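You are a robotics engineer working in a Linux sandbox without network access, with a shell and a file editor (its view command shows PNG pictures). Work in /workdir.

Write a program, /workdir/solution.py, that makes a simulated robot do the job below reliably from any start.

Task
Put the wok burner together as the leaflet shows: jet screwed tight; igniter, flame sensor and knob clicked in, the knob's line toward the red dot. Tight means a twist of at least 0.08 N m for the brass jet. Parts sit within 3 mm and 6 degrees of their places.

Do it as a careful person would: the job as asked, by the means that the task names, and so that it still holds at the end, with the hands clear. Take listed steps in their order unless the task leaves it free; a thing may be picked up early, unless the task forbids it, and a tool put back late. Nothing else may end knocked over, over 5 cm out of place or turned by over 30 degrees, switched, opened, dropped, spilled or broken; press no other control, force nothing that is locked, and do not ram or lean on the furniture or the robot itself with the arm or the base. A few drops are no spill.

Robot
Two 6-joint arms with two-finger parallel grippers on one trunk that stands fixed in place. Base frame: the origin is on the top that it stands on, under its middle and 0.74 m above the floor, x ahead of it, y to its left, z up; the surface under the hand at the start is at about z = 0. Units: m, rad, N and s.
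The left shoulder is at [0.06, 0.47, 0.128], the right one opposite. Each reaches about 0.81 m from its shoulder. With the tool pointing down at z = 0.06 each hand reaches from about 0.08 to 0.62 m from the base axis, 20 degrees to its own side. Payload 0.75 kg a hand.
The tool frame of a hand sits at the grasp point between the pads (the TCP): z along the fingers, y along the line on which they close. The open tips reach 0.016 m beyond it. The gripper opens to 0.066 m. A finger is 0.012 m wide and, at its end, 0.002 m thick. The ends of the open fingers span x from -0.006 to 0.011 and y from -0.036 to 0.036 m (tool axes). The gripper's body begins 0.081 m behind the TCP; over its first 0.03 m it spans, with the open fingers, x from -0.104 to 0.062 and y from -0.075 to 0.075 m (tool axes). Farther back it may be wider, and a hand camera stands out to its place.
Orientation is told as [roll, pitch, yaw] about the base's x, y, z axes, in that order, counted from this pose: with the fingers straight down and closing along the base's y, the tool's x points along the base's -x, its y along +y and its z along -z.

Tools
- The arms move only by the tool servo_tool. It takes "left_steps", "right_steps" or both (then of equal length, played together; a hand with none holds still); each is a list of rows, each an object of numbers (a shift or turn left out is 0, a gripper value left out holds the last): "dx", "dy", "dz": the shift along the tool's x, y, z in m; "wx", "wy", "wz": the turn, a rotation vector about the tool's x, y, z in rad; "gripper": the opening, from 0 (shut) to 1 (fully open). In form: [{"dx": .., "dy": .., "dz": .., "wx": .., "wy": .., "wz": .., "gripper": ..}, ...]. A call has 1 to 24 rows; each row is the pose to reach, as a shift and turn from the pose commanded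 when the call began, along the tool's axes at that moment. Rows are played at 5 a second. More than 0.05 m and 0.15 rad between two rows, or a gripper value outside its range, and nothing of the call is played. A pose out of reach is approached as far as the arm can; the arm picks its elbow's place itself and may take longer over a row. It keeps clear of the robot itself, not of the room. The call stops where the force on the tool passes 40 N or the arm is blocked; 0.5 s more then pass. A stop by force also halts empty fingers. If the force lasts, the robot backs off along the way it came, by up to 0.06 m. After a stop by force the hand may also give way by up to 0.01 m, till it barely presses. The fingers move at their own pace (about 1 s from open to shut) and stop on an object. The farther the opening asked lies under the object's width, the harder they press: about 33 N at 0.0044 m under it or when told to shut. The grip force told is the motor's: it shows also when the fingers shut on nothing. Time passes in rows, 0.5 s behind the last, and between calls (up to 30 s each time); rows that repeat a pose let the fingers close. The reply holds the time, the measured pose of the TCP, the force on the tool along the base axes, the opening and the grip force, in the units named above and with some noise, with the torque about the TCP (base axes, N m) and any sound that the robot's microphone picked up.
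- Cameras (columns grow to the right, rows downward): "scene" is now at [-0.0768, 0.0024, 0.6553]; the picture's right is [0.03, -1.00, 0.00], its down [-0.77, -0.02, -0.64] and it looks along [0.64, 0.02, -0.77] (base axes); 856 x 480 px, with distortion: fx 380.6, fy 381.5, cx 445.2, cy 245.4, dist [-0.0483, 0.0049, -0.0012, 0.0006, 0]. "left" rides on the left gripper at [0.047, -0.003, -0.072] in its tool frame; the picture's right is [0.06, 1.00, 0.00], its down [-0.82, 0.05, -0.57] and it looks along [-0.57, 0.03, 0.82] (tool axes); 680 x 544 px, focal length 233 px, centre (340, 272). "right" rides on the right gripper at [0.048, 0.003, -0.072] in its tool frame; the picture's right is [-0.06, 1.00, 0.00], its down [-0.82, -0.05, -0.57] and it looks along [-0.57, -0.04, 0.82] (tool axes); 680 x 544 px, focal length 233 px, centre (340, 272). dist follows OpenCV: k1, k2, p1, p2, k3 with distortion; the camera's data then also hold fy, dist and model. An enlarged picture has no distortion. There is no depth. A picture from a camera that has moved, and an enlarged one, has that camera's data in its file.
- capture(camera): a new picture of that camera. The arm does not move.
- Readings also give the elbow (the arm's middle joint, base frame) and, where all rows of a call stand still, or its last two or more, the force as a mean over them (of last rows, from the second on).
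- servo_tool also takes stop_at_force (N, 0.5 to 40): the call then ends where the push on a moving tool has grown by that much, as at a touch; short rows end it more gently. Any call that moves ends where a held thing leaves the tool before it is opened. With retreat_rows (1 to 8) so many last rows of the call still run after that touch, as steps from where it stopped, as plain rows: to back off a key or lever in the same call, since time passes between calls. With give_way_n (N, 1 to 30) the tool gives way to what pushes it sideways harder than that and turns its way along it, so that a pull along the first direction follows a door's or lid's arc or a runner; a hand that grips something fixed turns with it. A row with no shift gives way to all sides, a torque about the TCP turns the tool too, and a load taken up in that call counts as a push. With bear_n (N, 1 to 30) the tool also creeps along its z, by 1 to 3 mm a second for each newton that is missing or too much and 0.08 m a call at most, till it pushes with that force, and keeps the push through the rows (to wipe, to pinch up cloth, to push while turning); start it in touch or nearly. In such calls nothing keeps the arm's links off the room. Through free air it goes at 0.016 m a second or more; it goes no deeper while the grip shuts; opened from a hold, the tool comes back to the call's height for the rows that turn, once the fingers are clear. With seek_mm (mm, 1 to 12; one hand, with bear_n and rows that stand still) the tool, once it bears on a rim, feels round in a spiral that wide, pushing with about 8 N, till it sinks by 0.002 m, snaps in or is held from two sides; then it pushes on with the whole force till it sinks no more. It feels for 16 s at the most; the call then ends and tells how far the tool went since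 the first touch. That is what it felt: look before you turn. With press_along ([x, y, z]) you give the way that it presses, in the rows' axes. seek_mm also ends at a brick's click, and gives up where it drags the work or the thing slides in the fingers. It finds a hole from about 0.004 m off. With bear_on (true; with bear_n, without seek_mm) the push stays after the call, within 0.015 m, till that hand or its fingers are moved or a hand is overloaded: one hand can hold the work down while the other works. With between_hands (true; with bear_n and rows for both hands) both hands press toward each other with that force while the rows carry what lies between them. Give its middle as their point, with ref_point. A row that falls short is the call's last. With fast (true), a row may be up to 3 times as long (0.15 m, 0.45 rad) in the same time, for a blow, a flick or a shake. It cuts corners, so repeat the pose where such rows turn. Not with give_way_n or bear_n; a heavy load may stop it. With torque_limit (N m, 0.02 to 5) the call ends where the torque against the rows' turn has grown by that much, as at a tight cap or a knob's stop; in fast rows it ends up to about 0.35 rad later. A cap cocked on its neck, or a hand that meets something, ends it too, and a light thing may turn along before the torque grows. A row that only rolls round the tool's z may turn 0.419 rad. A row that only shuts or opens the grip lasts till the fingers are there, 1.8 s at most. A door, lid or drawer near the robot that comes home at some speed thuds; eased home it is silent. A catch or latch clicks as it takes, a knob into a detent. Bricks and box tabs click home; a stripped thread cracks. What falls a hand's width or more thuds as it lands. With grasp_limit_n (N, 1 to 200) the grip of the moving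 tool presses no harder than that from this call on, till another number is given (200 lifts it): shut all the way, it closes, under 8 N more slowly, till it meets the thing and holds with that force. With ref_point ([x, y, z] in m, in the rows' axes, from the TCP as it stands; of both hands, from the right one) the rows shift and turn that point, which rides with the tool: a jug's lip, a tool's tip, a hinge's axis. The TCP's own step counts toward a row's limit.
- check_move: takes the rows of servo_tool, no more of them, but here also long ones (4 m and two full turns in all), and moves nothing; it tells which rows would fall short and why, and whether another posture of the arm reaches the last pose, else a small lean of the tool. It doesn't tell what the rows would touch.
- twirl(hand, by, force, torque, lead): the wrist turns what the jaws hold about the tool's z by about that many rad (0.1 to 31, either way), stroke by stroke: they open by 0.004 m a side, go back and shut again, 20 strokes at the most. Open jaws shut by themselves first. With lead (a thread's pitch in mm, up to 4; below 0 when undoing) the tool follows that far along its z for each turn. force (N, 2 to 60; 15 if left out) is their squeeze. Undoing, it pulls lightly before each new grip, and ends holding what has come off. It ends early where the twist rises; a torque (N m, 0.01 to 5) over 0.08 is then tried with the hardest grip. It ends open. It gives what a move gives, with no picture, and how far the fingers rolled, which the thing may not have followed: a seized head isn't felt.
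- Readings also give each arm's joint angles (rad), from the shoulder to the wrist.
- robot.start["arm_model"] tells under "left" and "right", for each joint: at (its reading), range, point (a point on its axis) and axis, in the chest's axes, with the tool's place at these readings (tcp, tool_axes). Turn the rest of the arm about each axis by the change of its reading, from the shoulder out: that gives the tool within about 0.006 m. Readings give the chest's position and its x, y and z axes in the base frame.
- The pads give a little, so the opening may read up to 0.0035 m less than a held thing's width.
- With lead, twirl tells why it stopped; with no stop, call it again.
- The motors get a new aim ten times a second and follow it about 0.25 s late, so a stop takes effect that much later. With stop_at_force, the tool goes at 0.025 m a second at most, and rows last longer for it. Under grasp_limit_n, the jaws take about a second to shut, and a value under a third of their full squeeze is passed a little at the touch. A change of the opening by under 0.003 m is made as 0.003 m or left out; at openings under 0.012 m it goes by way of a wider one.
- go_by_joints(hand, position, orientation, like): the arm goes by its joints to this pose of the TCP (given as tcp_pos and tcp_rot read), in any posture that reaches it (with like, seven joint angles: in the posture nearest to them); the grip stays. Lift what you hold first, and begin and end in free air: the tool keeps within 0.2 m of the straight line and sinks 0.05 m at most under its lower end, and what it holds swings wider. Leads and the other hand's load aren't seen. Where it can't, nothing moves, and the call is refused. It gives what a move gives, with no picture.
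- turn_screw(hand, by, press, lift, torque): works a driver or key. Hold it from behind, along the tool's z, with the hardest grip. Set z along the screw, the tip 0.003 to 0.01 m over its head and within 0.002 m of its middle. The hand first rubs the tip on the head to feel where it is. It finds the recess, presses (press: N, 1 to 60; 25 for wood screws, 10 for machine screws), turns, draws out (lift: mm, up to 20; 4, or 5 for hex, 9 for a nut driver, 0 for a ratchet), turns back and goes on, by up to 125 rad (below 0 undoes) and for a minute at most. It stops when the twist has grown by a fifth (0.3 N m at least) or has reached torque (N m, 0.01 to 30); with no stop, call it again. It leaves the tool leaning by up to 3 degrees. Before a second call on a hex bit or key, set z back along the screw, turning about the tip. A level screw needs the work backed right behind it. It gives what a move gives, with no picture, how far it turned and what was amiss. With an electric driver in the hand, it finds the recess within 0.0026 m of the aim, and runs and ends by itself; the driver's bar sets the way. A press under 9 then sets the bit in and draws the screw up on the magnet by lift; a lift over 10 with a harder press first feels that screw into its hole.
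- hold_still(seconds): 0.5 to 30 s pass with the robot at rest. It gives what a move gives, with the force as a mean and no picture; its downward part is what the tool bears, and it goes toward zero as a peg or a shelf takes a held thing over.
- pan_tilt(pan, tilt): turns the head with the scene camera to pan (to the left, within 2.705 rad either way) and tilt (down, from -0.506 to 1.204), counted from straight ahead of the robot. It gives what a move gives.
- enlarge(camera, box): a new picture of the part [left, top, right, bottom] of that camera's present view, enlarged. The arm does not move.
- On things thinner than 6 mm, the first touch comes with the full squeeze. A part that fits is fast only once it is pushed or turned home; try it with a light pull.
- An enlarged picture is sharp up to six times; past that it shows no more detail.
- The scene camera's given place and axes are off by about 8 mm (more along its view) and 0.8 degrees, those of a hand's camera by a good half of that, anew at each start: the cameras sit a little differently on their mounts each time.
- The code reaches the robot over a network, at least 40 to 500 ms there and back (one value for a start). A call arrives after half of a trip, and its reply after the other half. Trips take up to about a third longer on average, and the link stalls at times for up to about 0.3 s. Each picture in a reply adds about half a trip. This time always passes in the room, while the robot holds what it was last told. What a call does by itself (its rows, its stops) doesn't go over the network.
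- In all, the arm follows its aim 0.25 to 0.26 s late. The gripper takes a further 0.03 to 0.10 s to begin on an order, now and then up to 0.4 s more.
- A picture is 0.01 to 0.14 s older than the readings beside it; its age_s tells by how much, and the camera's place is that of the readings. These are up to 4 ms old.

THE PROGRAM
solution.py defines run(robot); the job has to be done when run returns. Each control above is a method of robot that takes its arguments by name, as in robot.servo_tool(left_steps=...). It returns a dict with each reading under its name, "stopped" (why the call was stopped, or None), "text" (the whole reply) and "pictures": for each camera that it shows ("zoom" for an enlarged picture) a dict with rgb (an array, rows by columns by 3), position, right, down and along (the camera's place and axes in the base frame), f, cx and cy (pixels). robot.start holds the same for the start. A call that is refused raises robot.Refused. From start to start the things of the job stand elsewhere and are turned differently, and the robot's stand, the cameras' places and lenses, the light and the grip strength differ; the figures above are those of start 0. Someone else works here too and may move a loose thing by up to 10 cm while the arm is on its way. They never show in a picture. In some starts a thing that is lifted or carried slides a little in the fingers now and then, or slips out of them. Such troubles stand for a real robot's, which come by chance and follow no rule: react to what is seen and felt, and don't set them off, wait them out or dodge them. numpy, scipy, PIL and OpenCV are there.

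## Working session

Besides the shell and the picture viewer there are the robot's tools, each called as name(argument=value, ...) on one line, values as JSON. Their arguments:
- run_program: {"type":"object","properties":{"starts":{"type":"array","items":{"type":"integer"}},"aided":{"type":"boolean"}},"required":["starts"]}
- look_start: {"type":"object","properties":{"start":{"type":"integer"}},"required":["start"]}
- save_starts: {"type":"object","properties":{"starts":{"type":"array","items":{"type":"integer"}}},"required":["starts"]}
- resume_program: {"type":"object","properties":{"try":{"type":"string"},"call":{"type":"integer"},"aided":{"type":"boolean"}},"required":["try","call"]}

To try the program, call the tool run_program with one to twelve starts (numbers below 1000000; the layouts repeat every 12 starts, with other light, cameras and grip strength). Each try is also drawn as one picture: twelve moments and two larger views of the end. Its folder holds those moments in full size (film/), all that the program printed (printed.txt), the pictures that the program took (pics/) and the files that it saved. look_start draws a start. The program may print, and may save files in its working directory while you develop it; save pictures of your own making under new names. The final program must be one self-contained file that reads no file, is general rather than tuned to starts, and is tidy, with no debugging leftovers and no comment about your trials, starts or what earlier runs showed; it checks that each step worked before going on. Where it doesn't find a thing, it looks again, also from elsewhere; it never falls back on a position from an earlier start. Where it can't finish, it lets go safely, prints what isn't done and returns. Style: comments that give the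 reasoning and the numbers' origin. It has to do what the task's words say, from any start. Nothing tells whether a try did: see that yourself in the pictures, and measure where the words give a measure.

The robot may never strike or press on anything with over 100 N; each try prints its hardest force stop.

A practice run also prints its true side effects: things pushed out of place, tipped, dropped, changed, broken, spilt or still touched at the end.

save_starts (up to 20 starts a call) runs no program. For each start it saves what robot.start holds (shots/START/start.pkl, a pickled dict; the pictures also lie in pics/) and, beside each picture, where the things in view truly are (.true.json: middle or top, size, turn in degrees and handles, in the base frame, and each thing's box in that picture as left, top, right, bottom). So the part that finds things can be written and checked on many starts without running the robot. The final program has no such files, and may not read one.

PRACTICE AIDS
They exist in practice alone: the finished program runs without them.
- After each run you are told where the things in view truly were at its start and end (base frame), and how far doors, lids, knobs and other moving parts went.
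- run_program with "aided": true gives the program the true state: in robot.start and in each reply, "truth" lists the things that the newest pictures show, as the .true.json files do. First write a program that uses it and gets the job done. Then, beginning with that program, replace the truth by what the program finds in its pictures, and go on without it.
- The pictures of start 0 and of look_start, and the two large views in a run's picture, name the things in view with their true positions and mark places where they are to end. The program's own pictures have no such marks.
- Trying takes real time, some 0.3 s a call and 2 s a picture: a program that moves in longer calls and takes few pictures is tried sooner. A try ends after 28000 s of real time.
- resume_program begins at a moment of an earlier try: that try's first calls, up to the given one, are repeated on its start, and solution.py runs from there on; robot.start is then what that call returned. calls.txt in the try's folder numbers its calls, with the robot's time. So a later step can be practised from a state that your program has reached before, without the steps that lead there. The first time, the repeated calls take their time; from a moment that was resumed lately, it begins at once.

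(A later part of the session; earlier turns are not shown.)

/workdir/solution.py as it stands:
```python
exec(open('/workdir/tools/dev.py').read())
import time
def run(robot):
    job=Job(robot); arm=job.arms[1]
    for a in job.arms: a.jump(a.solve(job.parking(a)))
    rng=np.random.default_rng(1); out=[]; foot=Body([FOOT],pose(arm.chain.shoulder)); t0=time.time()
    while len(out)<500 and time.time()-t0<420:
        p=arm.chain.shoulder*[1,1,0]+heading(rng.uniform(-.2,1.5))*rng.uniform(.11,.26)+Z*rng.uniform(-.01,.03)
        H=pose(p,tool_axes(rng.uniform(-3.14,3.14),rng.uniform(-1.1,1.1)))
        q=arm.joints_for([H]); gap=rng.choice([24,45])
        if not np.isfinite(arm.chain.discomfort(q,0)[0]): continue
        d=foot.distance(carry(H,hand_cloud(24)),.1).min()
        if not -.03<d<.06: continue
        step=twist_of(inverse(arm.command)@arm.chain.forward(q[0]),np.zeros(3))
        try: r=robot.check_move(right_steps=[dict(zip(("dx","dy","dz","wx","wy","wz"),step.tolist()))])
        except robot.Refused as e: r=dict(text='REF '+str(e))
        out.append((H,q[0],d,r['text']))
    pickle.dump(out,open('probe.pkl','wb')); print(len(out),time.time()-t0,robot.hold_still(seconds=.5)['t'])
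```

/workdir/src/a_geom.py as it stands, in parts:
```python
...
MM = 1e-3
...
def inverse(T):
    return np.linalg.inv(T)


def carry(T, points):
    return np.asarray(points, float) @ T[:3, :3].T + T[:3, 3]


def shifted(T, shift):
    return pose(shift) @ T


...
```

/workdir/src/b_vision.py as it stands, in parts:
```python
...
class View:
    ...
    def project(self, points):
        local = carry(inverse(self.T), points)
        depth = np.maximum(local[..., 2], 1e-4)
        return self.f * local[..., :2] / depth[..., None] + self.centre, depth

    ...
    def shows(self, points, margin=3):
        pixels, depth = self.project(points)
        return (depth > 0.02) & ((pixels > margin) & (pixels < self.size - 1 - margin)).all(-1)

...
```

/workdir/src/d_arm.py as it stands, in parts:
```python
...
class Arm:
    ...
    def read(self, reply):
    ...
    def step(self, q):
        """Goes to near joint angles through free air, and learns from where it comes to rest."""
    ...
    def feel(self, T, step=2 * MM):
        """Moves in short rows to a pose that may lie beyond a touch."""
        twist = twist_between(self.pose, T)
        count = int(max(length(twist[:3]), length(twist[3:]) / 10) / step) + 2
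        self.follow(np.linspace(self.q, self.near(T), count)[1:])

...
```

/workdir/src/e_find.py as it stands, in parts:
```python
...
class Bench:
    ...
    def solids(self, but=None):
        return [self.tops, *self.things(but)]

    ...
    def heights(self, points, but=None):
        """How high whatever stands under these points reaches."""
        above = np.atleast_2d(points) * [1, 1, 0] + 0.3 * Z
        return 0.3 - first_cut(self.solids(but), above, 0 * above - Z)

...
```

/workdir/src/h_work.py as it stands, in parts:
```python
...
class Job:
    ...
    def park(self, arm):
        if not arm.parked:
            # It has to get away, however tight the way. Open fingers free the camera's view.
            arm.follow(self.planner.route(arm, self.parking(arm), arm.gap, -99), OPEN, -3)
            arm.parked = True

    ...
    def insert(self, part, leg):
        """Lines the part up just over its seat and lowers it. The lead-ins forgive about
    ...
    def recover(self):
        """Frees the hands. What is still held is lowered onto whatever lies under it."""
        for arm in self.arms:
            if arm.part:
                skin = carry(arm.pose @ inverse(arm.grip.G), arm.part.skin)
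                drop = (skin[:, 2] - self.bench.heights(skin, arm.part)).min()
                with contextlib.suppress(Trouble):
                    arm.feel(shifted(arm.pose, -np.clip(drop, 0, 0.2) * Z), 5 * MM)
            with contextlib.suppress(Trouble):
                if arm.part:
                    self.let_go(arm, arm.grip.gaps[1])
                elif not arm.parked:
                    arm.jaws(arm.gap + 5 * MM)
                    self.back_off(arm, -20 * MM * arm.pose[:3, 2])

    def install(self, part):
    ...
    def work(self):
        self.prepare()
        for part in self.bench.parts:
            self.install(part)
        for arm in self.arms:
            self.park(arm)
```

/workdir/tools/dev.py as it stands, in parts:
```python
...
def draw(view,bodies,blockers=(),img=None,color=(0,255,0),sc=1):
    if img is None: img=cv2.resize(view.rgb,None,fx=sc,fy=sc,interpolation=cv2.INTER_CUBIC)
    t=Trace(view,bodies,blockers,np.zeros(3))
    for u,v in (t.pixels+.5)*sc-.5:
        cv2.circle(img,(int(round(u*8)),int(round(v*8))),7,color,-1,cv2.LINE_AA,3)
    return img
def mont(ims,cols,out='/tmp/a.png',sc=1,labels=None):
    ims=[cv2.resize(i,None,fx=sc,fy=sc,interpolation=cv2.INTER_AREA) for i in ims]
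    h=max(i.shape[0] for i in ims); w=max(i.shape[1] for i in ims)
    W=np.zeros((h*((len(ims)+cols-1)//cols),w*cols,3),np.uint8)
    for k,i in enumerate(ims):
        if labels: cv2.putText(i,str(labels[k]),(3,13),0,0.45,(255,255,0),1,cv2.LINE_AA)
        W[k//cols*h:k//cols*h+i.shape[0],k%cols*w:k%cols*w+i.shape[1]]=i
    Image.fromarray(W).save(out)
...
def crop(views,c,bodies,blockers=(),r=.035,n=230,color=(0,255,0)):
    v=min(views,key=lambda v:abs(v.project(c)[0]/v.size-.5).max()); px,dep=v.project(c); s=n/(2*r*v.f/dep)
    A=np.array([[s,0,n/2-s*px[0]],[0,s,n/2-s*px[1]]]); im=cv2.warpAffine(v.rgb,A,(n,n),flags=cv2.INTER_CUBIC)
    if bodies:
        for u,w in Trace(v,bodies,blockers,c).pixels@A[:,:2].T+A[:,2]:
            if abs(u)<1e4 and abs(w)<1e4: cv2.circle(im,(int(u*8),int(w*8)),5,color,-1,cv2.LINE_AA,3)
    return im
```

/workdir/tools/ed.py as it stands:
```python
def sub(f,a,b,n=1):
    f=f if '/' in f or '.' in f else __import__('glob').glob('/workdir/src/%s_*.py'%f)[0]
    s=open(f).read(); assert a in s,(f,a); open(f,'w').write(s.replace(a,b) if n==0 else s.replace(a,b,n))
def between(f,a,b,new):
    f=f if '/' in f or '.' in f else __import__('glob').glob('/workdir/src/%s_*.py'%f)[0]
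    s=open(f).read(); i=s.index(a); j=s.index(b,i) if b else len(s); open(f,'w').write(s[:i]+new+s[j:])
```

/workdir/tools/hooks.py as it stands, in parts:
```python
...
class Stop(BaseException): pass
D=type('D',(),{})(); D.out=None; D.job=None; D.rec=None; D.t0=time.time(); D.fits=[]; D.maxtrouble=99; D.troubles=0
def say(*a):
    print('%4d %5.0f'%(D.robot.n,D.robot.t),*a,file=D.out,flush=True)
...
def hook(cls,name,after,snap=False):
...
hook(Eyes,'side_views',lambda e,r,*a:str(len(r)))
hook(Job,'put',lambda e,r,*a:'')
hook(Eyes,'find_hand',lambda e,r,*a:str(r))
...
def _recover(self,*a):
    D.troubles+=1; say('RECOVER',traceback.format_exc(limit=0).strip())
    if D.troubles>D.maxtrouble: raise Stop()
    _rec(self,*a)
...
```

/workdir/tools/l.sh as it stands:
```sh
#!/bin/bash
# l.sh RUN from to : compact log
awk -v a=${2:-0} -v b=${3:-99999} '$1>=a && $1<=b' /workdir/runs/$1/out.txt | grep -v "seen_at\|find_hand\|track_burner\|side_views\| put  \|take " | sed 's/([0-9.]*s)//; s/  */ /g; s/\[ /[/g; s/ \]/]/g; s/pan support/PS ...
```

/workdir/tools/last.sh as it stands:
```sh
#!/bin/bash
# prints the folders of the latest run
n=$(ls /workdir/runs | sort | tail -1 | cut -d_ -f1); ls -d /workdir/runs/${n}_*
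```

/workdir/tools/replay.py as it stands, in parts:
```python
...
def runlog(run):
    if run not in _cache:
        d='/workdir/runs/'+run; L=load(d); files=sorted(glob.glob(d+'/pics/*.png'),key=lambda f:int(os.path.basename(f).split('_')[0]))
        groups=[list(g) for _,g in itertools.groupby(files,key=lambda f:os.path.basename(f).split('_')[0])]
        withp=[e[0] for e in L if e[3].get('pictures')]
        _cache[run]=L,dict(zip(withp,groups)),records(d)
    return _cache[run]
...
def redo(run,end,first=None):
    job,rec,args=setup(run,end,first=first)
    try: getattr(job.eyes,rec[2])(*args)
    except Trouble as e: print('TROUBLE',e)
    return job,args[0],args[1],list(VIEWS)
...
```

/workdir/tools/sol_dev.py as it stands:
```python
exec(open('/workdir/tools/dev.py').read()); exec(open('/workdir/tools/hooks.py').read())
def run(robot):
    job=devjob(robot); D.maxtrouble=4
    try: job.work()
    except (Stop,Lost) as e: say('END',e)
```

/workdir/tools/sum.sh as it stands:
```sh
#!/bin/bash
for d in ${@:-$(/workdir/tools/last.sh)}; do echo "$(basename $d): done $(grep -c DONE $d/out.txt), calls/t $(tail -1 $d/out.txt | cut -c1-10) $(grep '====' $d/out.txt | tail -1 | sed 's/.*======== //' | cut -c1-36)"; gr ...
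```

```bash
cd /workdir && cat > src/z_run.py <<'E'


def run(robot):
    job = Job(robot)
    try:
        job.work()
        print("The wok burner is put together.")
    except (Trouble, Lost) as reason:
        job.retire()
        parts = job.bench.parts if job.bench else kit()
        print(f"Stopped: {reason}. Not done: "
              + ", ".join(part.name for part in parts if part.seat is None))
E
python3 - <<'E'
import sys; sys.path.insert(0,'/workdir/tools')
from ed import *
sub('h','''            self.install(part)
        for arm in self.arms:
            self.park(arm)''','''            self.install(part)
        self.retire()

    def retire(self):
        """Leaves the hands empty and clear of the work."""
        if self.planner:
            self.recover()
            for arm in self.arms:
                with contextlib.suppress(Trouble):
                    self.park(arm)''')
sub('h','''                skin = carry(arm.pose @ inverse(arm.grip.G), arm.part.skin)
                drop = (skin[:, 2] - self.bench.heights(skin, arm.part)).min()
                with contextlib.suppress(Trouble):
                    arm.feel(shifted(arm.pose, -np.clip(drop, 0, 0.2) * Z), 5 * MM)''','''                drop = self.bench.drop(arm.part, arm.pose @ inverse(arm.grip.G))
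                with contextlib.suppress(Trouble):
                    arm.feel(shifted(arm.pose, -drop * Z), 5 * MM)''')
E
cat > src/_head.txt <<'E'
"""Puts the wok burner together as its leaflet shows.

The arms' readings are off by several mm and degrees, while the parts fit to about half a mm.
So all is done by sight. Models of the burner, the parts and the fingers are fitted to the edges
in the pictures; that finds the parts, corrects the arms' models and checks each step. A planner
picks the hand, the grip and, where one grip won't do, a place to set the part down in between.
"""
E
cat > tools/build.sh <<'E'
#!/bin/bash
cd /workdir; python3 - <<'P'
import glob
parts=[open('src/_head.txt').read().strip()+'\n'+open('src/a_geom.py').read().strip()]+[open(f).read().strip() for f in sorted(glob.glob('src/[b-z]_*.py'))]
open('solution.py','w').write('\n\n\n'.join(parts)+'\n')
P
E
chmod +x tools/build.sh; cp tools/sol_dev.py solution.py; sed -i 's/maxtrouble=4/maxtrouble=5/' tools/sol_dev.py solution.py
python3 - <<'E'
import sys; sys.path.insert(0,'/workdir/tools')
from ed import *
sub('tools/hooks.py',"    D.troubles+=1; say(","    if sys.exc_info()[0]: D.troubles+=1; say(")
sub('tools/hooks.py',"hook(Job,'put',lambda e,r,*a:'')","""def _put(*a):
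    if D.robot.n>1700: raise Stop()
    return ''
hook(Job,'put',_put)""")
E
```

```text
(no output)
```

run_program(starts=[145,149,153,154], aided=true)

```text
start 145: the program ran to its end; ended at 1151 s after 1159 calls; force stops 0; side effects: none; picture: runs/027_start145/film.png
truly, at the start (base frame, m): grey mixing tube middle [0.161, 0.212, 0.018], turned 65.0 degrees; grey burner head middle [0.421, 0.197, 0.022], turned -88.0 degrees; large brass flame ring middle [0.371, 0.375, 0.017], turned 107.0 degrees; black cover ring middle [0.222, 0.336, 0.016], turned 82.0 degrees; small brass crown middle [0.334, -0.199, 0.019], turned 172.0 degrees; black centre disc middle [0.371, -0.3, 0.017], turned 41.0 degrees; black pan support arm middle [0.462, -0.207, 0.049], turned 2.0 degrees; black pan support arm middle [0.464, -0.267, 0.049], turned 2.0 degrees; black pan support arm middle [0.466, -0.327, 0.049], turned 2.0 degrees; black pan support arm middle [0.469, -0.387, 0.049], turned 2.0 degrees; green bezel middle [0.344, -0.397, 0.021], turned -88.0 degrees; brass jet middle [0.164, -0.091, 0.007], turned -74.0 degrees; white igniter middle [0.327, -0.443, 0.016], turned 12.0 degrees; copper flame sensor middle [0.18, -0.323, 0.004], turned 136.0 degrees; black control knob middle [0.268, -0.467, 0.016], turned 96.0 degrees; steel burner base middle [0.359, -0.021, 0.042], turned -88.0 degrees
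truly, at the end (base frame, m): grey mixing tube middle [0.372, -0.021, 0.068], turned -160.0 degrees; grey burner head middle [0.372, -0.021, 0.086], turned 32.0 degrees; large brass flame ring middle [0.372, -0.021, 0.094], turned 135.0 degrees; black cover ring middle [0.373, -0.021, 0.1], turned 125.0 degrees; small brass crown middle [0.372, -0.021, 0.096], turned 151.0 degrees; black centre disc middle [0.372, -0.02, 0.105], turned 64.0 degrees; black pan support arm middle [0.315, -0.081, 0.094], turned -133.0 degrees; black pan support arm middle [0.432, -0.077, 0.094], turned -43.0 degrees; black pan support arm middle [0.428, 0.041, 0.094], turned 47.0 degrees; black pan support arm middle [0.31, 0.035, 0.094], turned 137.0 degrees; green bezel middle [0.257, -0.025, 0.058], turned -61.0 degrees; brass jet middle [0.371, -0.021, 0.068], turned 149.0 degrees; white igniter middle [0.369, 0.048, 0.078], turned -51.0 degrees; copper flame sensor middle [0.374, -0.09, 0.078], turned 87.0 degrees; black control knob middle [0.256, -0.025, 0.072], turned -90.0 degrees
the crown is not where it was seen; trying again

start 149: the program ran to its end; ended at 1162 s after 1702 calls; force stops 0; side effects: none; picture: runs/027_start149/film.png
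truly, at the start (base frame, m): grey mixing tube middle [0.237, 0.244, 0.023], turned 160.0 degrees; grey burner head middle [0.507, 0.25, 0.022], turned -84.0 degrees; large brass flame ring middle [0.456, 0.452, 0.017], turned -3.0 degrees; black cover ring middle [0.244, 0.378, 0.016], turned -12.0 degrees; small brass crown middle [0.336, -0.152, 0.019], turned -92.0 degrees; black centre disc middle [0.346, -0.259, 0.017], turned 132.0 degrees; black pan support arm middle [0.466, -0.148, 0.049], turned -2.0 degrees; black pan support arm middle [0.463, -0.208, 0.049], turned -2.0 degrees; black pan support arm middle [0.461, -0.268, 0.049], turned -2.0 degrees; black pan support arm middle [0.458, -0.328, 0.049], turned -2.0 degrees; green bezel middle [0.333, -0.327, 0.021], turned -92.0 degrees; brass jet middle [0.188, -0.072, 0.007], turned 153.0 degrees; white igniter middle [0.166, -0.148, 0.004], turned 30.0 degrees; copper flame sensor middle [0.184, -0.387, 0.004], turned -14.0 degrees; black control knob middle [0.144, -0.329, 0.009], turned 5.0 degrees; steel burner base middle [0.378, 0.046, 0.042], turned -92.0 degrees
truly, at the end (base frame, m): grey mixing tube middle [0.391, 0.046, 0.068], turned 136.0 degrees; grey burner head middle [0.392, 0.046, 0.086], turned -93.0 degrees; large brass flame ring middle [0.391, 0.046, 0.094], turned -118.0 degrees; black cover ring middle [0.391, 0.045, 0.1], turned -12.0 degrees; small brass crown middle [0.391, 0.045, 0.096], turned -108.0 degrees; black centre disc middle [0.391, 0.045, 0.105], turned 161.0 degrees; black pan support arm middle [0.466, -0.148, 0.049], turned -2.0 degrees; black pan support arm middle [0.463, -0.208, 0.049], turned -2.0 degrees; black pan support arm middle [0.452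, 0.102, 0.094], turned 43.0 degrees; black pan support arm middle [0.334, 0.107, 0.094], turned 133.0 degrees; green bezel middle [0.333, -0.327, 0.021], turned -92.0 degrees; brass jet middle [0.391, 0.046, 0.068], turned -177.0 degrees; white igniter middle [0.394, 0.115, 0.078], turned -89.0 degrees; copper flame sensor middle [0.388, -0.023, 0.078], turned 170.0 degrees; black control knob middle [0.144, -0.329, 0.009], turned 5.0 degrees; steel burner base middle [0.378, 0.046, 0.042], turned -92.0 degrees
the burner is not where it was seen; trying again
the burner is not where it was seen; trying again
the burner is not where it was seen; trying again
the burner is not where it was seen; trying again
the burner is not where it was seen; trying again
the burner is not where it was seen; trying again
the burner is not where it was seen; trying again
the burner is not where it was seen; trying again
the burner is not where it was seen; trying again
the burner is not where it was seen; trying again
the burner is not where it was seen; trying again
the burner is not where it was seen; trying again
the burner is not where it was seen; trying again
the burner is not where it was seen; trying again
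the burner is not where it was seen; trying again
the burner is not where it was seen; trying again
the burner is not where it was seen; trying again
the burner is not where it was seen; trying again
the flame sensor is not where it was seen; trying again

start 153: the program ran to its end; ended at 833 s after 844 calls; force stops 0; side effects: none; picture: runs/027_start153/film.png
truly, at the start (base frame, m): grey mixing tube middle [0.245, 0.158, 0.024], turned -122.0 degrees; grey burner head middle [0.441, 0.2, 0.023], turned -86.0 degrees; large brass flame ring middle [0.512, 0.383, 0.017], turned -59.0 degrees; black cover ring middle [0.225, 0.392, 0.017], turned 140.0 degrees; small brass crown middle [0.597, -0.366, 0.015], turned -174.0 degrees; black centre disc middle [0.413, -0.281, 0.018], turned 68.0 degrees; black pan support arm middle [0.495, -0.203, 0.05], turned 4.0 degrees; black pan support arm middle [0.499, -0.262, 0.05], turned 4.0 degrees; black pan support arm middle [0.504, -0.322, 0.05], turned 4.0 degrees; black pan support arm middle [0.508, -0.382, 0.05], turned 4.0 degrees; green bezel middle [0.384, -0.396, 0.021], turned -86.0 degrees; brass jet middle [0.238, -0.226, 0.019], turned 97.0 degrees; white igniter middle [0.185, -0.2, 0.005], turned 27.0 degrees; copper flame sensor middle [0.2, -0.401, 0.005], turned -142.0 degrees; black control knob middle [0.278, -0.457, 0.022], turned -72.0 degrees; steel burner base middle [0.386, -0.02, 0.043], turned -86.0 degrees
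truly, at the end (base frame, m): grey mixing tube middle [0.399, -0.018, 0.069], turned -47.0 degrees; grey burner head middle [0.399, -0.019, 0.087], turned -86.0 degrees; large brass flame ring middle [0.399, -0.019, 0.094], turned -71.0 degrees; black cover ring middle [0.4, -0.018, 0.101], turned -172.0 degrees; small brass crown middle [0.399, -0.019, 0.097], turned 171.0 degrees; black centre disc middle [0.399, -0.018, 0.106], turned 99.0 degrees; black pan support arm middle [0.345, -0.082, 0.095], turned -131.0 degrees; black pan support arm middle [0.462, -0.073, 0.095], turned -41.0 degrees; black pan support arm middle [0.453, 0.043, 0.094], turned 49.0 degrees; black pan support arm middle [0.336, 0.036, 0.095], turned 139.0 degrees; green bezel middle [0.284, -0.027, 0.058], turned -71.0 degrees; brass jet middle [0.399, -0.019, 0.068], turned 26.0 degrees; white igniter middle [0.394, 0.05, 0.078], turned -76.0 degrees; copper flame sensor middle [0.404, -0.088, 0.078], turned -87.0 degrees; black control knob middle [0.284, -0.027, 0.073], turned -85.0 degrees

start 154: the program ran to its end; ended at 1088 s after 1145 calls; force stops 0; side effects: none; picture: runs/027_start154/film.png
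truly, at the start (base frame, m): grey mixing tube middle [0.22, 0.256, 0.022], turned -13.0 degrees; grey burner head middle [0.449, 0.295, 0.021], turned -92.0 degrees; large brass flame ring middle [0.497, 0.463, 0.016], turned 180.0 degrees; black cover ring middle [0.336, 0.485, 0.015], turned 33.0 degrees; small brass crown middle [0.328, -0.116, 0.018], turned -92.0 degrees; black centre disc middle [0.366, -0.202, 0.016], turned 148.0 degrees; black pan support arm middle [0.458, -0.111, 0.048], turned -2.0 degrees; black pan support arm middle [0.456, -0.171, 0.048], turned -2.0 degrees; black pan support arm middle [0.454, -0.231, 0.048], turned -2.0 degrees; black pan support arm middle [0.451, -0.291, 0.048], turned -2.0 degrees; green bezel middle [0.326, -0.291, 0.02], turned -92.0 degrees; brass jet middle [0.16, -0.088, 0.006], turned -130.0 degrees; white igniter middle [0.179, -0.18, 0.003], turned -68.0 degrees; copper flame sensor middle [0.209, -0.363, 0.003], turned -47.0 degrees; black control knob middle [0.163, -0.311, 0.008], turned 105.0 degrees; steel burner base middle [0.37, 0.083, 0.041], turned -92.0 degrees
truly, at the end (base frame, m): grey mixing tube middle [0.383, 0.082, 0.067], turned 49.0 degrees; grey burner head middle [0.383, 0.081, 0.085], turned -92.0 degrees; large brass flame ring middle [0.383, 0.081, 0.093], turned -174.0 degrees; black cover ring middle [0.383, 0.081, 0.099], turned -28.0 degrees; small brass crown middle [0.383, 0.082, 0.095], turned -113.0 degrees; black centre disc middle [0.383, 0.082, 0.104], turned -149.0 degrees; black pan support arm middle [0.43, -0.141, 0.014], turned -45.0 degrees; black pan support arm middle [0.439, 0.021, 0.093], turned -47.0 degrees; black pan support arm middle [0.444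, 0.138, 0.093], turned 43.0 degrees; black pan support arm middle [0.326, 0.143, 0.093], turned 133.0 degrees; green bezel middle [0.326, -0.291, 0.02], turned -92.0 degrees; white igniter middle [0.386, 0.151, 0.077], turned 43.0 degrees; copper flame sensor middle [0.38, 0.013, 0.077], turned -105.0 degrees; black control knob middle [0.163, -0.311, 0.008], turned 105.0 degrees; steel burner base middle [0.37, 0.083, 0.041], turned -92.0 degrees; cherry parts board middle [0.371, 0.083, 0.01], turned -92.0 degrees
the burner is not where it was seen; trying again
the burner is not where it was seen; trying again
the burner is not where it was seen; trying again
the pan support has slipped out of the right hand; trying again
the burner is not where it was seen; trying again
the burner is not where it was seen; trying again
the burner is not where it was seen; trying again
the burner is not where it was seen; trying again
the burner is not where it was seen; trying again
the burner is not where it was seen; trying again
no hand can bring the pan support to its place; trying again
no hand can bring the pan support to its place; trying again
no hand can bring the pan support to its place; trying again
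no hand can bring the pan support to its place; trying again
no hand can bring the pan support to its place; trying again
```

```bash
cd /workdir; tools/sum.sh | grep -v survey | cut -c1-150 | head -70; ls runs/027_start145/film; W=200 tools/l.sh 027_start153 740 850
```

```text
027_start145: done 15, calls/t 1158  1148 knob DONE wall 1768 0.67/1878 0.65/7
 722   720 RECOVER Trouble: the crown is not where it was seen
027_start149: done 10, calls/t 1702  1162 pan support FAILED wall 1871 0.65/16
 328   313 put  (0.7s)  !!the burner is not where it was seen
 338   316 put  (0.6s)  !!the burner is not where it was seen
 348   318 put  (0.6s)  !!the burner is not where it was seen
 457   369 put  (0.6s)  !!the burner is not where it was seen
 467   371 put  (0.5s)  !!the burner is not where it was seen
 477   374 put  (0.5s)  !!the burner is not where it was seen
 584   424 put  (0.6s)  !!the burner is not where it was seen
 594   426 put  (0.5s)  !!the burner is not where it was seen
 604   428 put  (0.5s)  !!the burner is not where it was seen
 730   485 put  (0.6s)  !!the burner is not where it was seen
 740   487 put  (0.6s)  !!the burner is not where it was seen
 750   490 put  (0.6s)  !!the burner is not where it was seen
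 865   547 put  (0.7s)  !!the burner is not where it was seen
 875   550 put  (0.6s)  !!the burner is not where it was seen
 885   552 put  (0.6s)  !!the burner is not where it was seen
1001   614 put  (0.5s)  !!the burner is not where it was seen
1011   616 put  (0.5s)  !!the burner is not where it was seen
1021   618 put  (0.5s)  !!the burner is not where it was seen
1115   662 RECOVER Trouble: the flame sensor is not where it was seen
027_start153: done 15, calls/t  843   829 knob DONE wall 1357 0.63/1878 0.61/8
027_start154: done 12, calls/t 1145  1088 pan support FAILED wall 1681 0.85/17
 923   896 put  (0.9s)  !!the burner is not where it was seen
 933   899 put  (0.9s)  !!the burner is not where it was seen
 943   902 put  (0.8s)  !!the burner is not where it was seen
 975   946 RECOVER Trouble: the pan support has slipped out of the right hand
1006   971 put  (0.9s)  !!the burner is not where it was seen
1016   974 put  (1.0s)  !!the burner is not where it was seen
1026   978 put  (0.9s)  !!the burner is not where it was seen
1064  1019 put  (0.9s)  !!the burner is not where it was seen
1074  1022 put  (0.9s)  !!the burner is not where it was seen
1084  1026 put  (0.9s)  !!the burner is not where it was seen
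1101  1045 RECOVER Trouble: no hand can bring the pan support to its place
1109  1053 RECOVER Trouble: no hand can bring the pan support to its place
1121  1065 RECOVER Trouble: no hand can bring the pan support to its place
1133  1076 RECOVER Trouble: no hand can bring the pan support to its place
1145  1088 RECOVER Trouble: no hand can bring the pan support to its place
00_0s.png
01_29s.png
02_77s.png
03_124s.png
04_177s.png
05_275s.png
06_384s.png
07_582s.png
08_682s.png
09_800s.png
10_994s.png
11_1151s.png
 746 737 survey knob ERR [7.1 -1.6 0.4] tilt 0/0 0.85/290 
 746 737 leg bezel n28 tot 3.2 room [12. 12.] | R th-0 [lean0 c0.1] [lean0 c0.1] 
 747 742 travel right miss [1. 0.1 0.2 -0.1 0. -0.1] 
 748 742 inspect right bezel at [-41. -375.6 -37.1] tilt 0.4 yaw 15.0 ERR [7.7 -0.8 0.4] tilt 0/0 0.87/282 
 750 744 move right miss [0.1 0.2 0.4 0. 0. -0.1] F[1.3, 0.3, 3.6] gap 57.9 
 751 744 inspect right bezel at [-41. -375.7 -37.1] tilt 0.4 yaw 15.0 ERR [7.7 -0.9 0.4] tilt 0/0 0.86/291 
 753 746 move right miss [-0.6 -0.1 -1.1 -0.1 0.2 -0.1] F[-2.2, -0.7, 2.4] gap 57.9 
 754 748 jaws F[-3.3, -0.2, -0.2] gap 43.4 
 755 749 feel right miss [-0.7 -0.2 -1.2 -0.1 0.3 -0.] F[1.0, 0.5, -7.3] gap 43.4 
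 756 754 travel right miss [1.3 0. 2.1 0.2 -0.2 0.] 
 760 754 measure right bezel at [-114.8 -0.1 35.9] tilt 0.5 yaw 29.9 ERR [-0.9 -2.5 -0.6] tilt 0/0 inhand [-0.6 0. -1.4 -0.2 0.6 -0.1] 0.70/656 
 764 758 approach right miss [0.1 0.1 1.9 0.3 -0. 0.1] F[-0.3, 2.0, 3.5] gap 43.4 
 768 758 measure right bezel at [-114.9 0.4 23.8] tilt 0.5 yaw 30.1 ERR [-1. -1.9 0.3] tilt 0/1 inhand [-0.5 0. -1.5 -0.4 1. -0.1] 0.68/640 
 769 762 feel right miss [0.3 0.3 3.4 0. 0.1 0.] F[1.6, 1.6, 8.2] gap 43.4 
 770 764 jaws F[1.6, 2.3, 0.4] gap 58.2 
 772 766 move right miss [-0.4 -0.5 -0.5 -0.2 0.1 -0.1] F[1.4, -0.9, -5.8] gap 58.2 
 776 766 measure right bezel at [-114.8 0.4 -0.5] tilt 0.4 yaw 30.1 ERR [0. -2. 0.] tilt 0/0 0.76/596 
 776 766 install ======== bezel DONE wall 1266 0.76/596 
 783 770 survey knob ERR [7.1 -1.6 0.4] tilt 0/0 0.85/290 
 783 770 leg knob n24 tot 3.1 room [12. 12.] | R th-0 [lean0 c0.0] [lean0 c0.1] 
 784 776 travel right miss [0.6 -0.4 0.9 -0.1 -0.1 0.4] 
 785 776 inspect right knob at [-151.8 -429.3 -44.8] tilt 1.2 yaw 12.7 ERR [7.9 -3. 0.3] tilt 1/0 0.83/295 
 787 778 move right miss [0.6 -0.4 0.9 -0. -0. -0.2] F[0.3, -0.3, 5.7] gap 46.1 
 788 778 inspect right knob at [-151.8 -429. -45.] tilt 0.2 yaw 12.8 ERR [8. -2.8 0.1] tilt 0/0 0.81/322 
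 790 780 move right miss [0.4 -0.2 -0.3 0.1 0.1 -0.2] F[0.7, -0.7, 4.1] gap 46.1 
 791 782 jaws F[3.0, -0.1, 0.1] gap 32.8 
 792 783 feel right miss [-0.3 -0. -0.2 -0. 0.2 -0.] F[0.9, 1.0, -7.3] gap 32.8 
 793 788 travel right miss [-0.5 0.8 1.9 0.4 -0.1 0.2] 
 797 788 measure right knob at [-114.6 0.9 36.2] tilt 0.5 yaw 0.5 ERR [-0.6 -2.5 -0.7] tilt 1/0 inhand [0.4 0.1 -0.3 -0. 0.1 -0.4] 0.74/597 
 809 800 approach right miss [-0.2 0.7 0.3 0.2 -0. 0.2] F[-0.3, 1.3, 3.5] gap 32.8 
 813 800 measure right knob at [-115.1 0.7 22.5] tilt 0.2 yaw 0.3 ERR [-0.1 -1.8 -0.4] tilt 0/0 inhand [0.4 0.1 -0.3 0. 0.2 -0.4] 0.71/591 
 814 804 feel right miss [0.1 0.5 4. 0.4 -0.2 -0.1] F[0.7, 2.7, 12.1] gap 32.8 
 815 805 jaws F[1.6, 2.5, -0.5] gap 45.8 
 817 807 move right miss [-0.2 -0.7 0. -0.1 0. 0.1] F[3.2, 4.7, -3.2] gap 45.8 
 821 807 measure right knob at [-114.8 0.2 6.3] tilt 0.3 yaw 0.4 ERR [0.1 -2.2 -0.6] tilt 0/0 0.65/949 
 822 812 travel right miss [-0.4 -0.5 0.5 -0.3 0.1 -0.2] 
 826 812 measure right knob at [-114.8 0.1 6.4] tilt 0.0 yaw 0.6 ERR [0.2 -2.2 -0.5] tilt 0/0 0.61/815 
 830 817 approach right miss [0. 0.1 -0.3 -0. -0.2 0.4] F[0.5, 2.8, 4.6] gap 5.6 
 831 819 feel right miss [0.4 -0. 1.4 0. -0.1 0.1] F[1.7, 4.2, 9.8] gap 5.6 
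 832 821 push 6 [-114.5 -0. 29.7] F[2.1, 4.2, 13.5] gap 5.6 
 833 822 push 10 [-114.9 -0.5 28.9] F[2.2, 5.2, 13.8] gap 5.6 heard: snap 
 836 825 move right miss [0. -0. 0.3 0.2 -0.2 0.] F[0.9, 1.1, -5.2] gap 5.6 
 840 825 measure right knob at [-114.9 0. 5.2] tilt 0.1 yaw 1.2 ERR [0.1 -2.3 -0.7] tilt 0/0 0.68/873 
 840 825 install ======== knob DONE wall 1357 0.68/873 
 841 827 jaws F[5.7, 11.2, 2.6] gap 10.6 
 843 829 move right miss [0.3 0.2 -0.4 0.1 -0.2 0.] F[0.7, -0.8, -5.5] gap 10.6 
```

View /workdir/runs/027_start145/film.png

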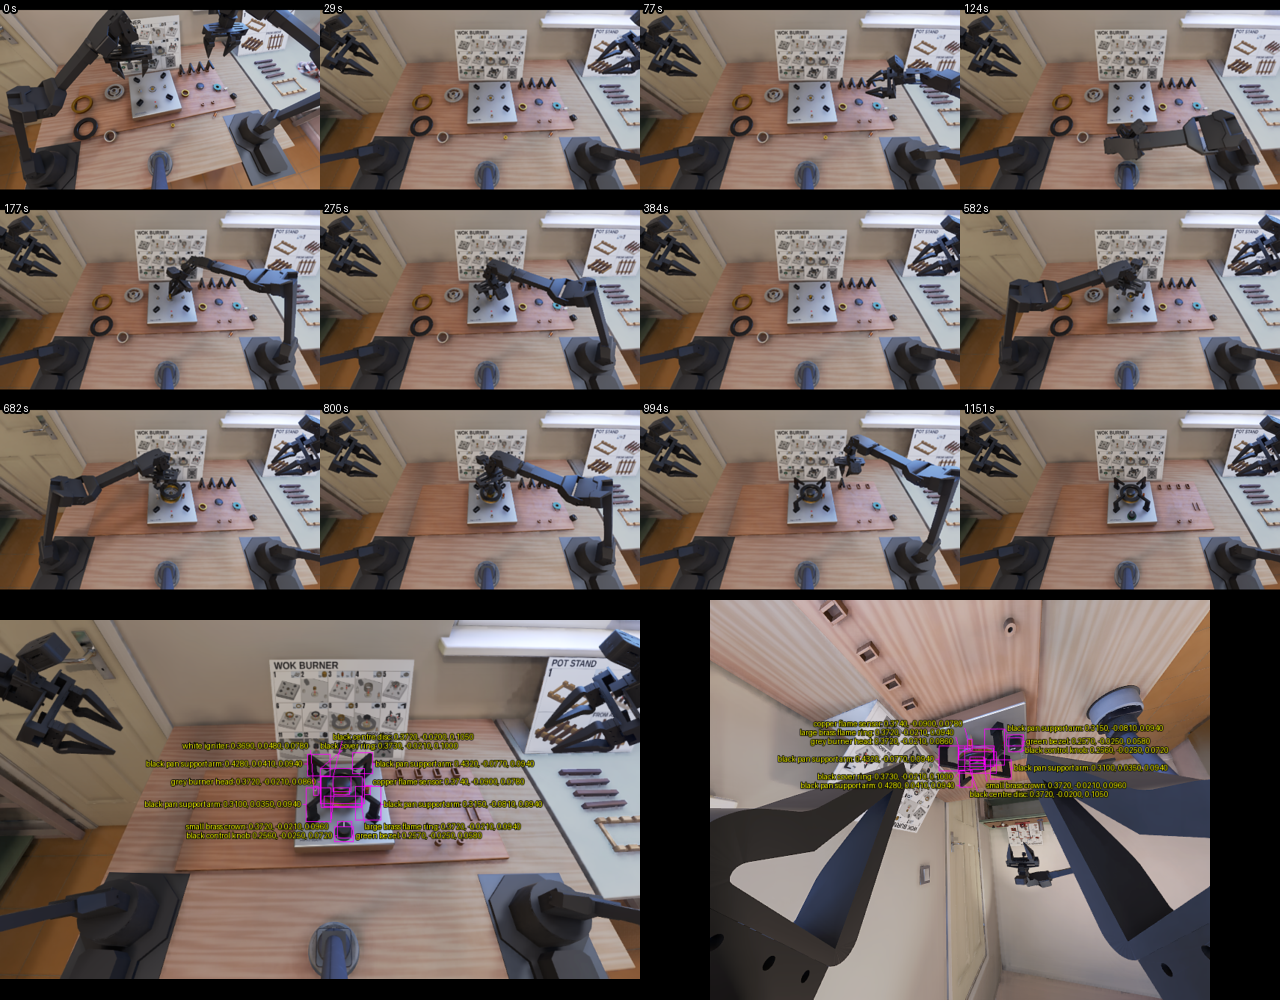

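```bash
cd /workdir && W=230 tools/l.sh 027_start154 895 1000 | grep -v "move\|jaws"; W=230 tools/l.sh 027_start154 1080 1110; W=200 tools/l.sh 027_start145 712 745 | grep -v "move\|jaws"
```

```text
 897 873 measure right PS at [76.6 -75.8 -0.7] tilt 0.1 yaw -45.1 ERR [1.7 1.9 -1.1] tilt 0/0 0.76/380 
 897 873 install ======== PS DONE wall 1365 0.76/380 
 904 880 survey knob ERR [7.1 -2.9 -0.1] tilt 0/0 0.72/283 
 904 880 leg PS n6 tot 6.6 room [12. 12.] | R th15 [lean15 c0.1] [108. -370. -45.][lean15 c0.1] | R th15 [lean15 c0.2] [lean15 c0.1] 
 905 886 travel right miss [0.1 -0. -0.2 -0. 0.1 0.2] 
 906 886 inspect right PS at [109.9 -189.4 -46.5] tilt 1.1 yaw 0.2 ERR [4.8 2.2 -2.3] tilt 1/0 0.94/104 
 909 888 inspect right PS at [109.4 -189.8 -47.2] tilt 0.3 yaw 0.3 ERR [5.1 1.9 -2.5] tilt 0/0 0.94/90 
 913 894 feel right miss [0.5 -0. -0.4 -0.1 0. 0.] F[-1.2, -0.3, -8.9] gap 9.7 
 914 896 travel right miss [1.1 -1.5 -3.7 -0.3 0.2 -0.1] 
 923 896 measure right PS at [108.9 -371.7 -16.2] tilt 0.4 yaw -0.0 ERR [7.8 1.2 -2.5] tilt 0/0 inhand [-0.6 -0.1 -0.2 0. -0.1 -0.2] 0.71/3936 !!the burner is not where it was seen
 924 899 travel right miss [-0.6 -1.1 -0.7 -0.2 0.3 -0.1] 
 933 899 measure right PS at [107.1 -371.2 -13.2] tilt 0.3 yaw -0.1 ERR [8. 0.7 -2.5] tilt 0/0 inhand [-0.6 -0.1 -0.2 0. -0.1 -0.2] 0.71/3936 !!the burner is not where it was seen
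 934 902 travel right miss [-0.3 -0.7 -0.5 -0.2 0.2 -0.1] 
 943 902 measure right PS at [107.5 -370.8 -13.] tilt 0.2 yaw -0.1 ERR [8.3 1.1 -2.3] tilt 0/0 inhand [-0.6 -0.1 -0.2 0. -0.1 -0.2] 0.71/3936 !!the burner is not where it was seen
 944 907 travel right miss [-0.9 -0.7 -3.4 -0.3 0.4 0.] 
 948 911 approach right miss [0.2 0.2 -0.8 -0. -0. 0.1] F[0.9, 1.5, 1.7] gap 9.7 
 949 914 feel right miss [0.1 0.1 0. 0. -0. 0.] F[3.5, 2.2, 5.0] gap 9.7 
 959 921 survey PS? ERR [4.3 1.8 -2.5] tilt 0/0; knob ERR [7.1 -2.9 -0.1] tilt 0/0 0.73/283 
 960 926 travel right miss [-2.3 -1.6 -1.2 -0.2 0.2 0.2] 
 961 926 inspect right PS at [110.1 -188.4 -46.7] tilt 0.9 yaw -0.4 ERR [4.3 3. -2.3] tilt 1/0 0.94/90 
 961 926 leg PS n12 tot 7.5 room [12. 12.] | R th-15 [lean-16 c1.0] [108. -370. -45.][lean-15 c0.2] | R th15 [lean15 c0.2] [lean15 c0.1] 
 963 934 travel right miss [0.6 0.1 0.5 0. -0.1 -0.3] 
 964 934 inspect right PS at [105.5 -188.3 -47.7] tilt 2.8 yaw -0.3 ERR [2. 3. -1.9] tilt 3/0 0.95/94 
 967 936 inspect right PS at [104.4 -187.2 -48.6] tilt 3.8 yaw -0.2 ERR [1.5 3.7 -2.5] tilt 4/0 0.95/142 
 973 942 approach right miss [0.1 0.3 0.5 -0.1 -0. 0.] F[-0.5, 0.4, 3.9] gap 22.2 
 975 946 feel right miss [0.5 -1. 4.6 0.3 -0.4 -0.4] F[-0.1, -0.5, -0.4] gap 0.0 stopped in row 6 (right hand): the held thing left the tool; the commanded pose is now the measured one !!the PS has slipped out of the right hand
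 975 946 RECOVER Trouble: the PS has slipped out of the right hand
 985 953 survey PS? ERR [3.1 2.5 14.9] tilt 4/0; knob ERR [7.1 -2.9 -0.1] tilt 0/0 0.74/283 
 986 958 travel right miss [-0.2 -2.4 -0.2 -0.3 0.4 0.] 
 987 958 inspect right PS at [108.5 -189.7 -44.9] tilt 0.6 yaw -1.0 ERR [3.9 2. -0.4] tilt 1/0 0.74/137 
 987 958 leg PS n8 tot 7.5 room [12. 12.] | R th15 [lean15 c1.1] [108. -370. -45.][lean15 c0.1] | R th7 [lean8 c0.2] [lean8 c0.1] 
 988 961 travel right miss [0.3 -0. 1.7 0.1 -0.1 0.1] 
 989 961 inspect right PS at [108.7 -189. -47.4] tilt 0.7 yaw -0.5 ERR [4.7 2.5 -2.6] tilt 1/0 0.94/104 
 992 963 inspect right PS at [109.2 -189.7 -46.8] tilt 0.3 yaw -0.4 ERR [4.6 2.1 -2.3] tilt 0/0 0.93/118 
 996 969 feel right miss [0.1 -0.4 -1.9 -0.2 0.1 -0.] F[-0.3, -1.0, -7.9] gap 9.7 
 997 971 travel right miss [1.6 0.4 -3.8 -0.2 0.2 -0.1] 
1084 1026 measure right PS at [108.5 -369.1 -13.] tilt 0.2 yaw 0.0 ERR [4.3 1.7 2.7] tilt 0/5 inhand [-1. 0.2 0.6 -0.1 -0.2 -0.2] 0.71/3936 !!the burner is not where it was seen
1085 1030 travel right miss [-1. 0.7 0.1 0.1 -0.3 -0.1] 
1089 1034 approach right miss [-0.2 0.7 0.1 0.1 -0. -0.] F[1.3, 3.1, 3.1] gap 9.5 
1090 1037 feel right miss [2.5 2.2 19.3 1.2 -1.6 0.1] F[3.3, 4.0, 21.5] gap 9.7 
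1091 1039 jaws F[-2.1, -2.7, -2.8] gap 21.7 
1093 1041 move right miss [0.4 0.8 1.3 0.1 -0.2 0.] F[4.0, 3.7, -3.5] gap 21.7 
1101 1045 survey knob ERR [7.1 -2.9 -0.1] tilt 0/0 0.67/107 
1101 1045 leg PS !!no hand can bring the pan support to its place
1101 1045 RECOVER Trouble: no hand can bring the PS to its place
1107 1045 survey PS? ERR [4.1 0.9 0.2] tilt 90/90; knob ERR [7.1 -2.9 -0.1] tilt 0/0 0.74/283 
1108 1053 travel right miss [-1. -0. -2.5 -0. 0. 0.2] 
1109 1053 inspect right PS at [101.4 -209.7 -39.8] tilt 88.6 yaw -42.7 ERR [4.8 0.9 1.5] tilt 89/90 0.82/154 
1109 1053 leg PS !!no hand can bring the pan support to its place
1109 1053 RECOVER Trouble: no hand can bring the PS to its place
1110 1055 jaws F[3.0, 2.0, 0.5] gap 66.0 
 713 708 measure left cover ring at [1.2 -0.6 38.5] tilt 0.2 yaw -15.1 ERR [0.1 -0.3 -0.5] tilt 0/0 0.61/1934 
 713 708 install ======== cover ring DONE wall 1084 0.61/1934 
 720 714 survey 0.81/296 
 720 714 leg crown n60 tot 3.4 room [12. 12.] | R th7 [lean7 c0.1] [lean8 c0.3] 
 721 720 travel right miss [-0.6 -0.4 2.1 0.1 -0. 0.1] 
 722 720 inspect crown none 0.04/416 !!the crown is not where it was seen
 722 720 RECOVER Trouble: the crown is not where it was seen
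 733 728 survey 0.50/380 
 733 728 leg crown n67 tot 3.3 room [12. 12.] | R th-0 [lean-0 c0.1] [lean0 c0.3] 
 734 739 travel right miss [-1.4 0. 2.1 -0.1 -0.4 -0.1] 
 735 739 inspect right crown at [9.2 -184.7 -45.2] tilt 0.3 yaw -28.3 ERR [0.6 -0.1 -0.2] tilt 0/0 0.85/377 
 738 742 inspect right crown at [9.2 -184.4 -45.] tilt 0.2 yaw -28.3 ERR [0.6 0.2 0.] tilt 0/0 0.83/410 
 742 747 feel right miss [0.2 0.4 -0.2 0.1 -0.2 0.] F[-0.1, 0.0, -5.7] gap 40.6 
 743 750 travel right miss [-0. -0.1 15.7 1.2 -0.9 0.3] 
```

```bash
cd /workdir && W=200 tools/l.sh 027_start145 742 760;  W=200 tools/l.sh 027_start154 965 975; python3 tools/replay.py 027_start154 964 967 923 2>&1 | tail -5; python3 - <<'E'
from PIL import Image
im=Image.open('/tmp/a.png'); print(im.size); im.crop((0,0,im.size[0],762)).save('/tmp/a.png')
E
```

```text
 742 747 feel right miss [0.2 0.4 -0.2 0.1 -0.2 0.] F[-0.1, 0.0, -5.7] gap 40.6 
 743 750 travel right miss [-0. -0.1 15.7 1.2 -0.9 0.3] 
 747 750 measure right crown at [0.8 -0.2 73.] tilt 1.4 yaw -44.6 ERR [0.2 -0.2 -1.] tilt 1/2 inhand [0.3 0.1 0. -0.3 0.2 -0.1] 0.81/961 
 759 765 approach right miss [-0.3 0.5 0.3 -0.1 0. 0.1] F[8.8, 14.9, -1.4] gap 40.6 
 966 936 move right miss [-0.1 -0.2 0.1 0.1 -0. 0.1] F[-11.7, -9.7, -1.9] gap 22.2 
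 967 936 inspect right PS at [104.4 -187.2 -48.6] tilt 3.8 yaw -0.2 ERR [1.5 3.7 -2.5] tilt 4/0 0.95/142 
 969 938 move right miss [-0.4 -0.7 -1.5 -0.3 0.1 0.] F[-0.1, 0.5, 3.6] gap 22.2 
 973 942 approach right miss [0.1 0.3 0.5 -0.1 -0. 0.] F[-0.5, 0.4, 3.9] gap 22.2 
 974 943 jaws F[-1.2, -0.6, 0.4] gap 9.7 
 975 946 feel right miss [0.5 -1. 4.6 0.3 -0.4 -0.4] F[-0.1, -0.5, -0.4] gap 0.0 stopped in row 6 (right hand): the held thing left the tool; the commanded pose is now the measured one !!the PS has sl
 975 946 RECOVER Trouble: the PS has slipped out of the right hand
 917     0 track_burner [ 0.1 -0.1  0.   0.   0.  -0. ] 0.00/0 (0.0s) 
 917     0 find_hand False 0.00/0 (0.0s) 
 923     0 track_burner [ 0.1 -0.1  0.   0.   0.  -0. ] 0.71/3936 (0.6s) 
 923     0 measure right pan support at [ 108.9 -371.7  -16.2] tilt 0.4 yaw -0.0 ERR [ 7.8  1.2 -2.5] tilt 0/0 0.00/0 0.00/0 0.71/3936 (0.8s)  !!the burner is not where it was seen
TROUBLE the burner is not where it was seen
(1797, 1524)
```

View /tmp/a.png

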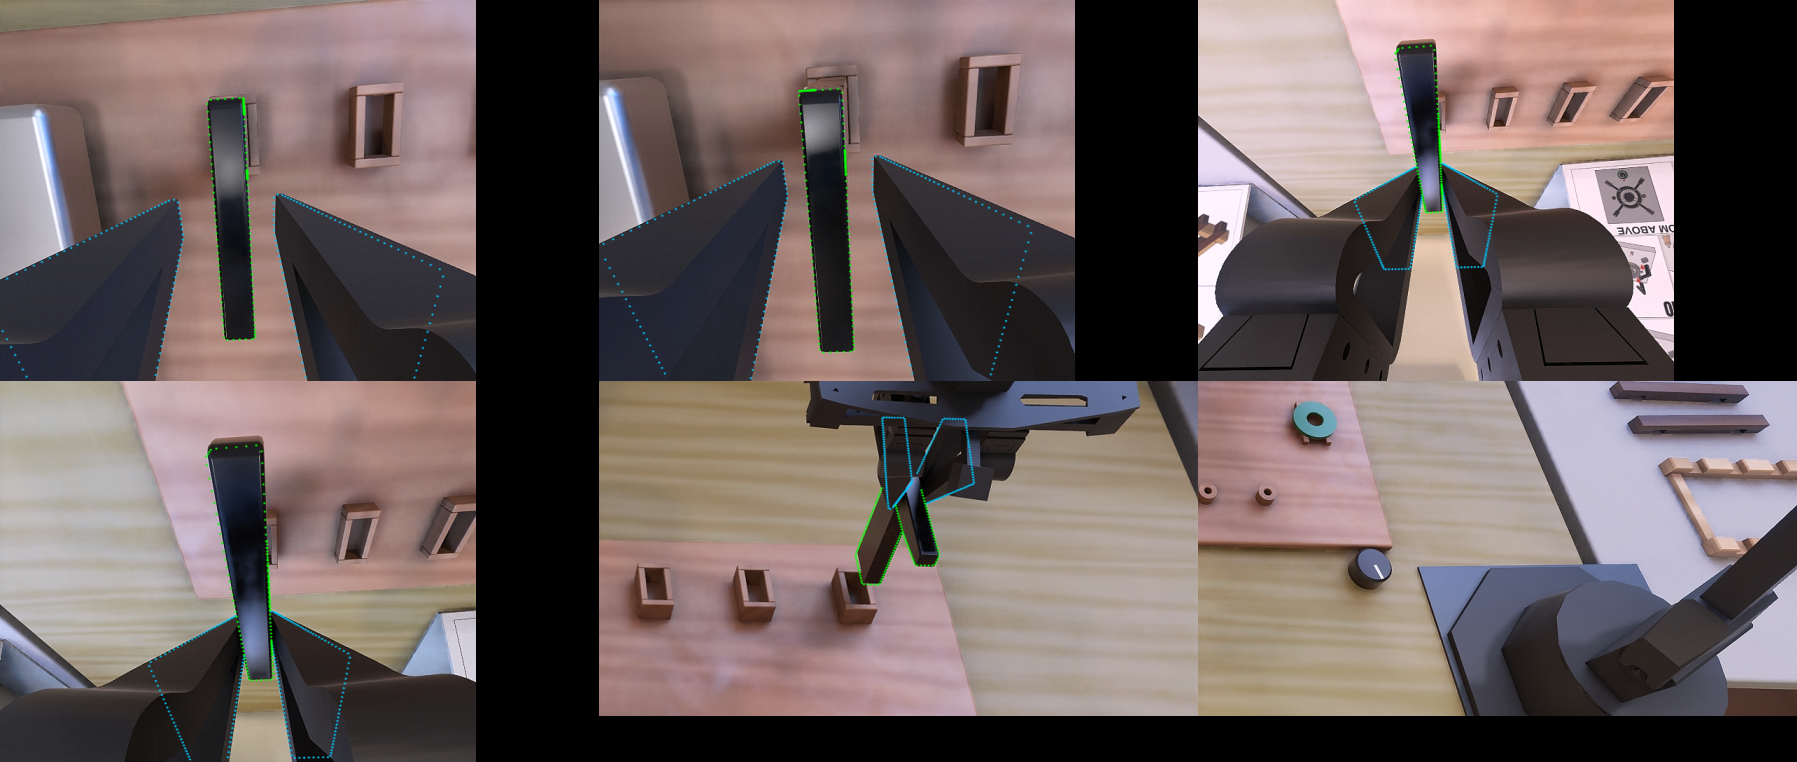

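```bash
cd /workdir && cat > /tmp/q6.py <<'E'
__name__='x'; exec(open('/workdir/tools/replay.py').read())
L=runlog('027_start145')[0]; print([l for l in L[743][3]['text'].split('\n') if 'right' in l or 'row' in l]); print([(round(r['dz'],3)) for r in L[743][2]['right_steps']])
job,arm,part,views=redo('027_start154',1109); v=views[0]
# rectify onto the upper face
s=12; xs,zs=np.meshgrid(np.arange(-70,20,1/s),np.arange(85,-5,-1/s))
y=5*np.sign(part.T[2,1]); P=carry(part.T,np.dstack([xs,0*xs+y,zs])*MM); px=v.project(P)[0].astype(np.float32)
im=cv2.remap(v.rgb,px[...,0],px[...,1],cv2.INTER_CUBIC); im=(255*(im/255)**.6).astype(np.uint8)
for sol in part.solids:
    for x,_,z in sol.corners/MM: cv2.circle(im,(int((x+70)*s),int((85-z)*s)),3,(0,255,0),-1)
mont([im,draw(v,[part],job.bench.solids(part))],2,sc=.8)
E
python3 /tmp/q6.py
```

```text
['right_tcp_pos: [0.3753, -0.0205, 0.1478]', 'right_tcp_rot: [0.026, -0.072, -0.779]', 'right_ft_force: [5.1, 7.6, 3.7]', 'right_torque: [-0.24, 0.15, 0.0]', 'right_width: 0.0406', 'right_gripper_force: 32.6', 'right_joint angles: [0.986, 0.759, 0.0, 0.672, -0.075, 1.7, 1.752]', 'right_elbow: [0.1983, -0.2619, 0.3051]', "right joints allow a turn about the tool's z of: [1.222, -4.712]"]
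[-0.015, -0.054, -0.093, -0.089, -0.094, -0.096, -0.096, -0.093, -0.101, -0.101]
1109     0    seen_at right [-0.  -0.   1.5 -0.  -0.  -0. ] left [-0.1 -0.   1.3  0.   0.   0. ]
1109     0 inspect right pan support at [ 101.4 -209.7  -39.8] tilt 88.6 yaw -42.7 ERR [4.8 0.9 1.5] tilt 89/90 0.82/154 (0.1s) 
```

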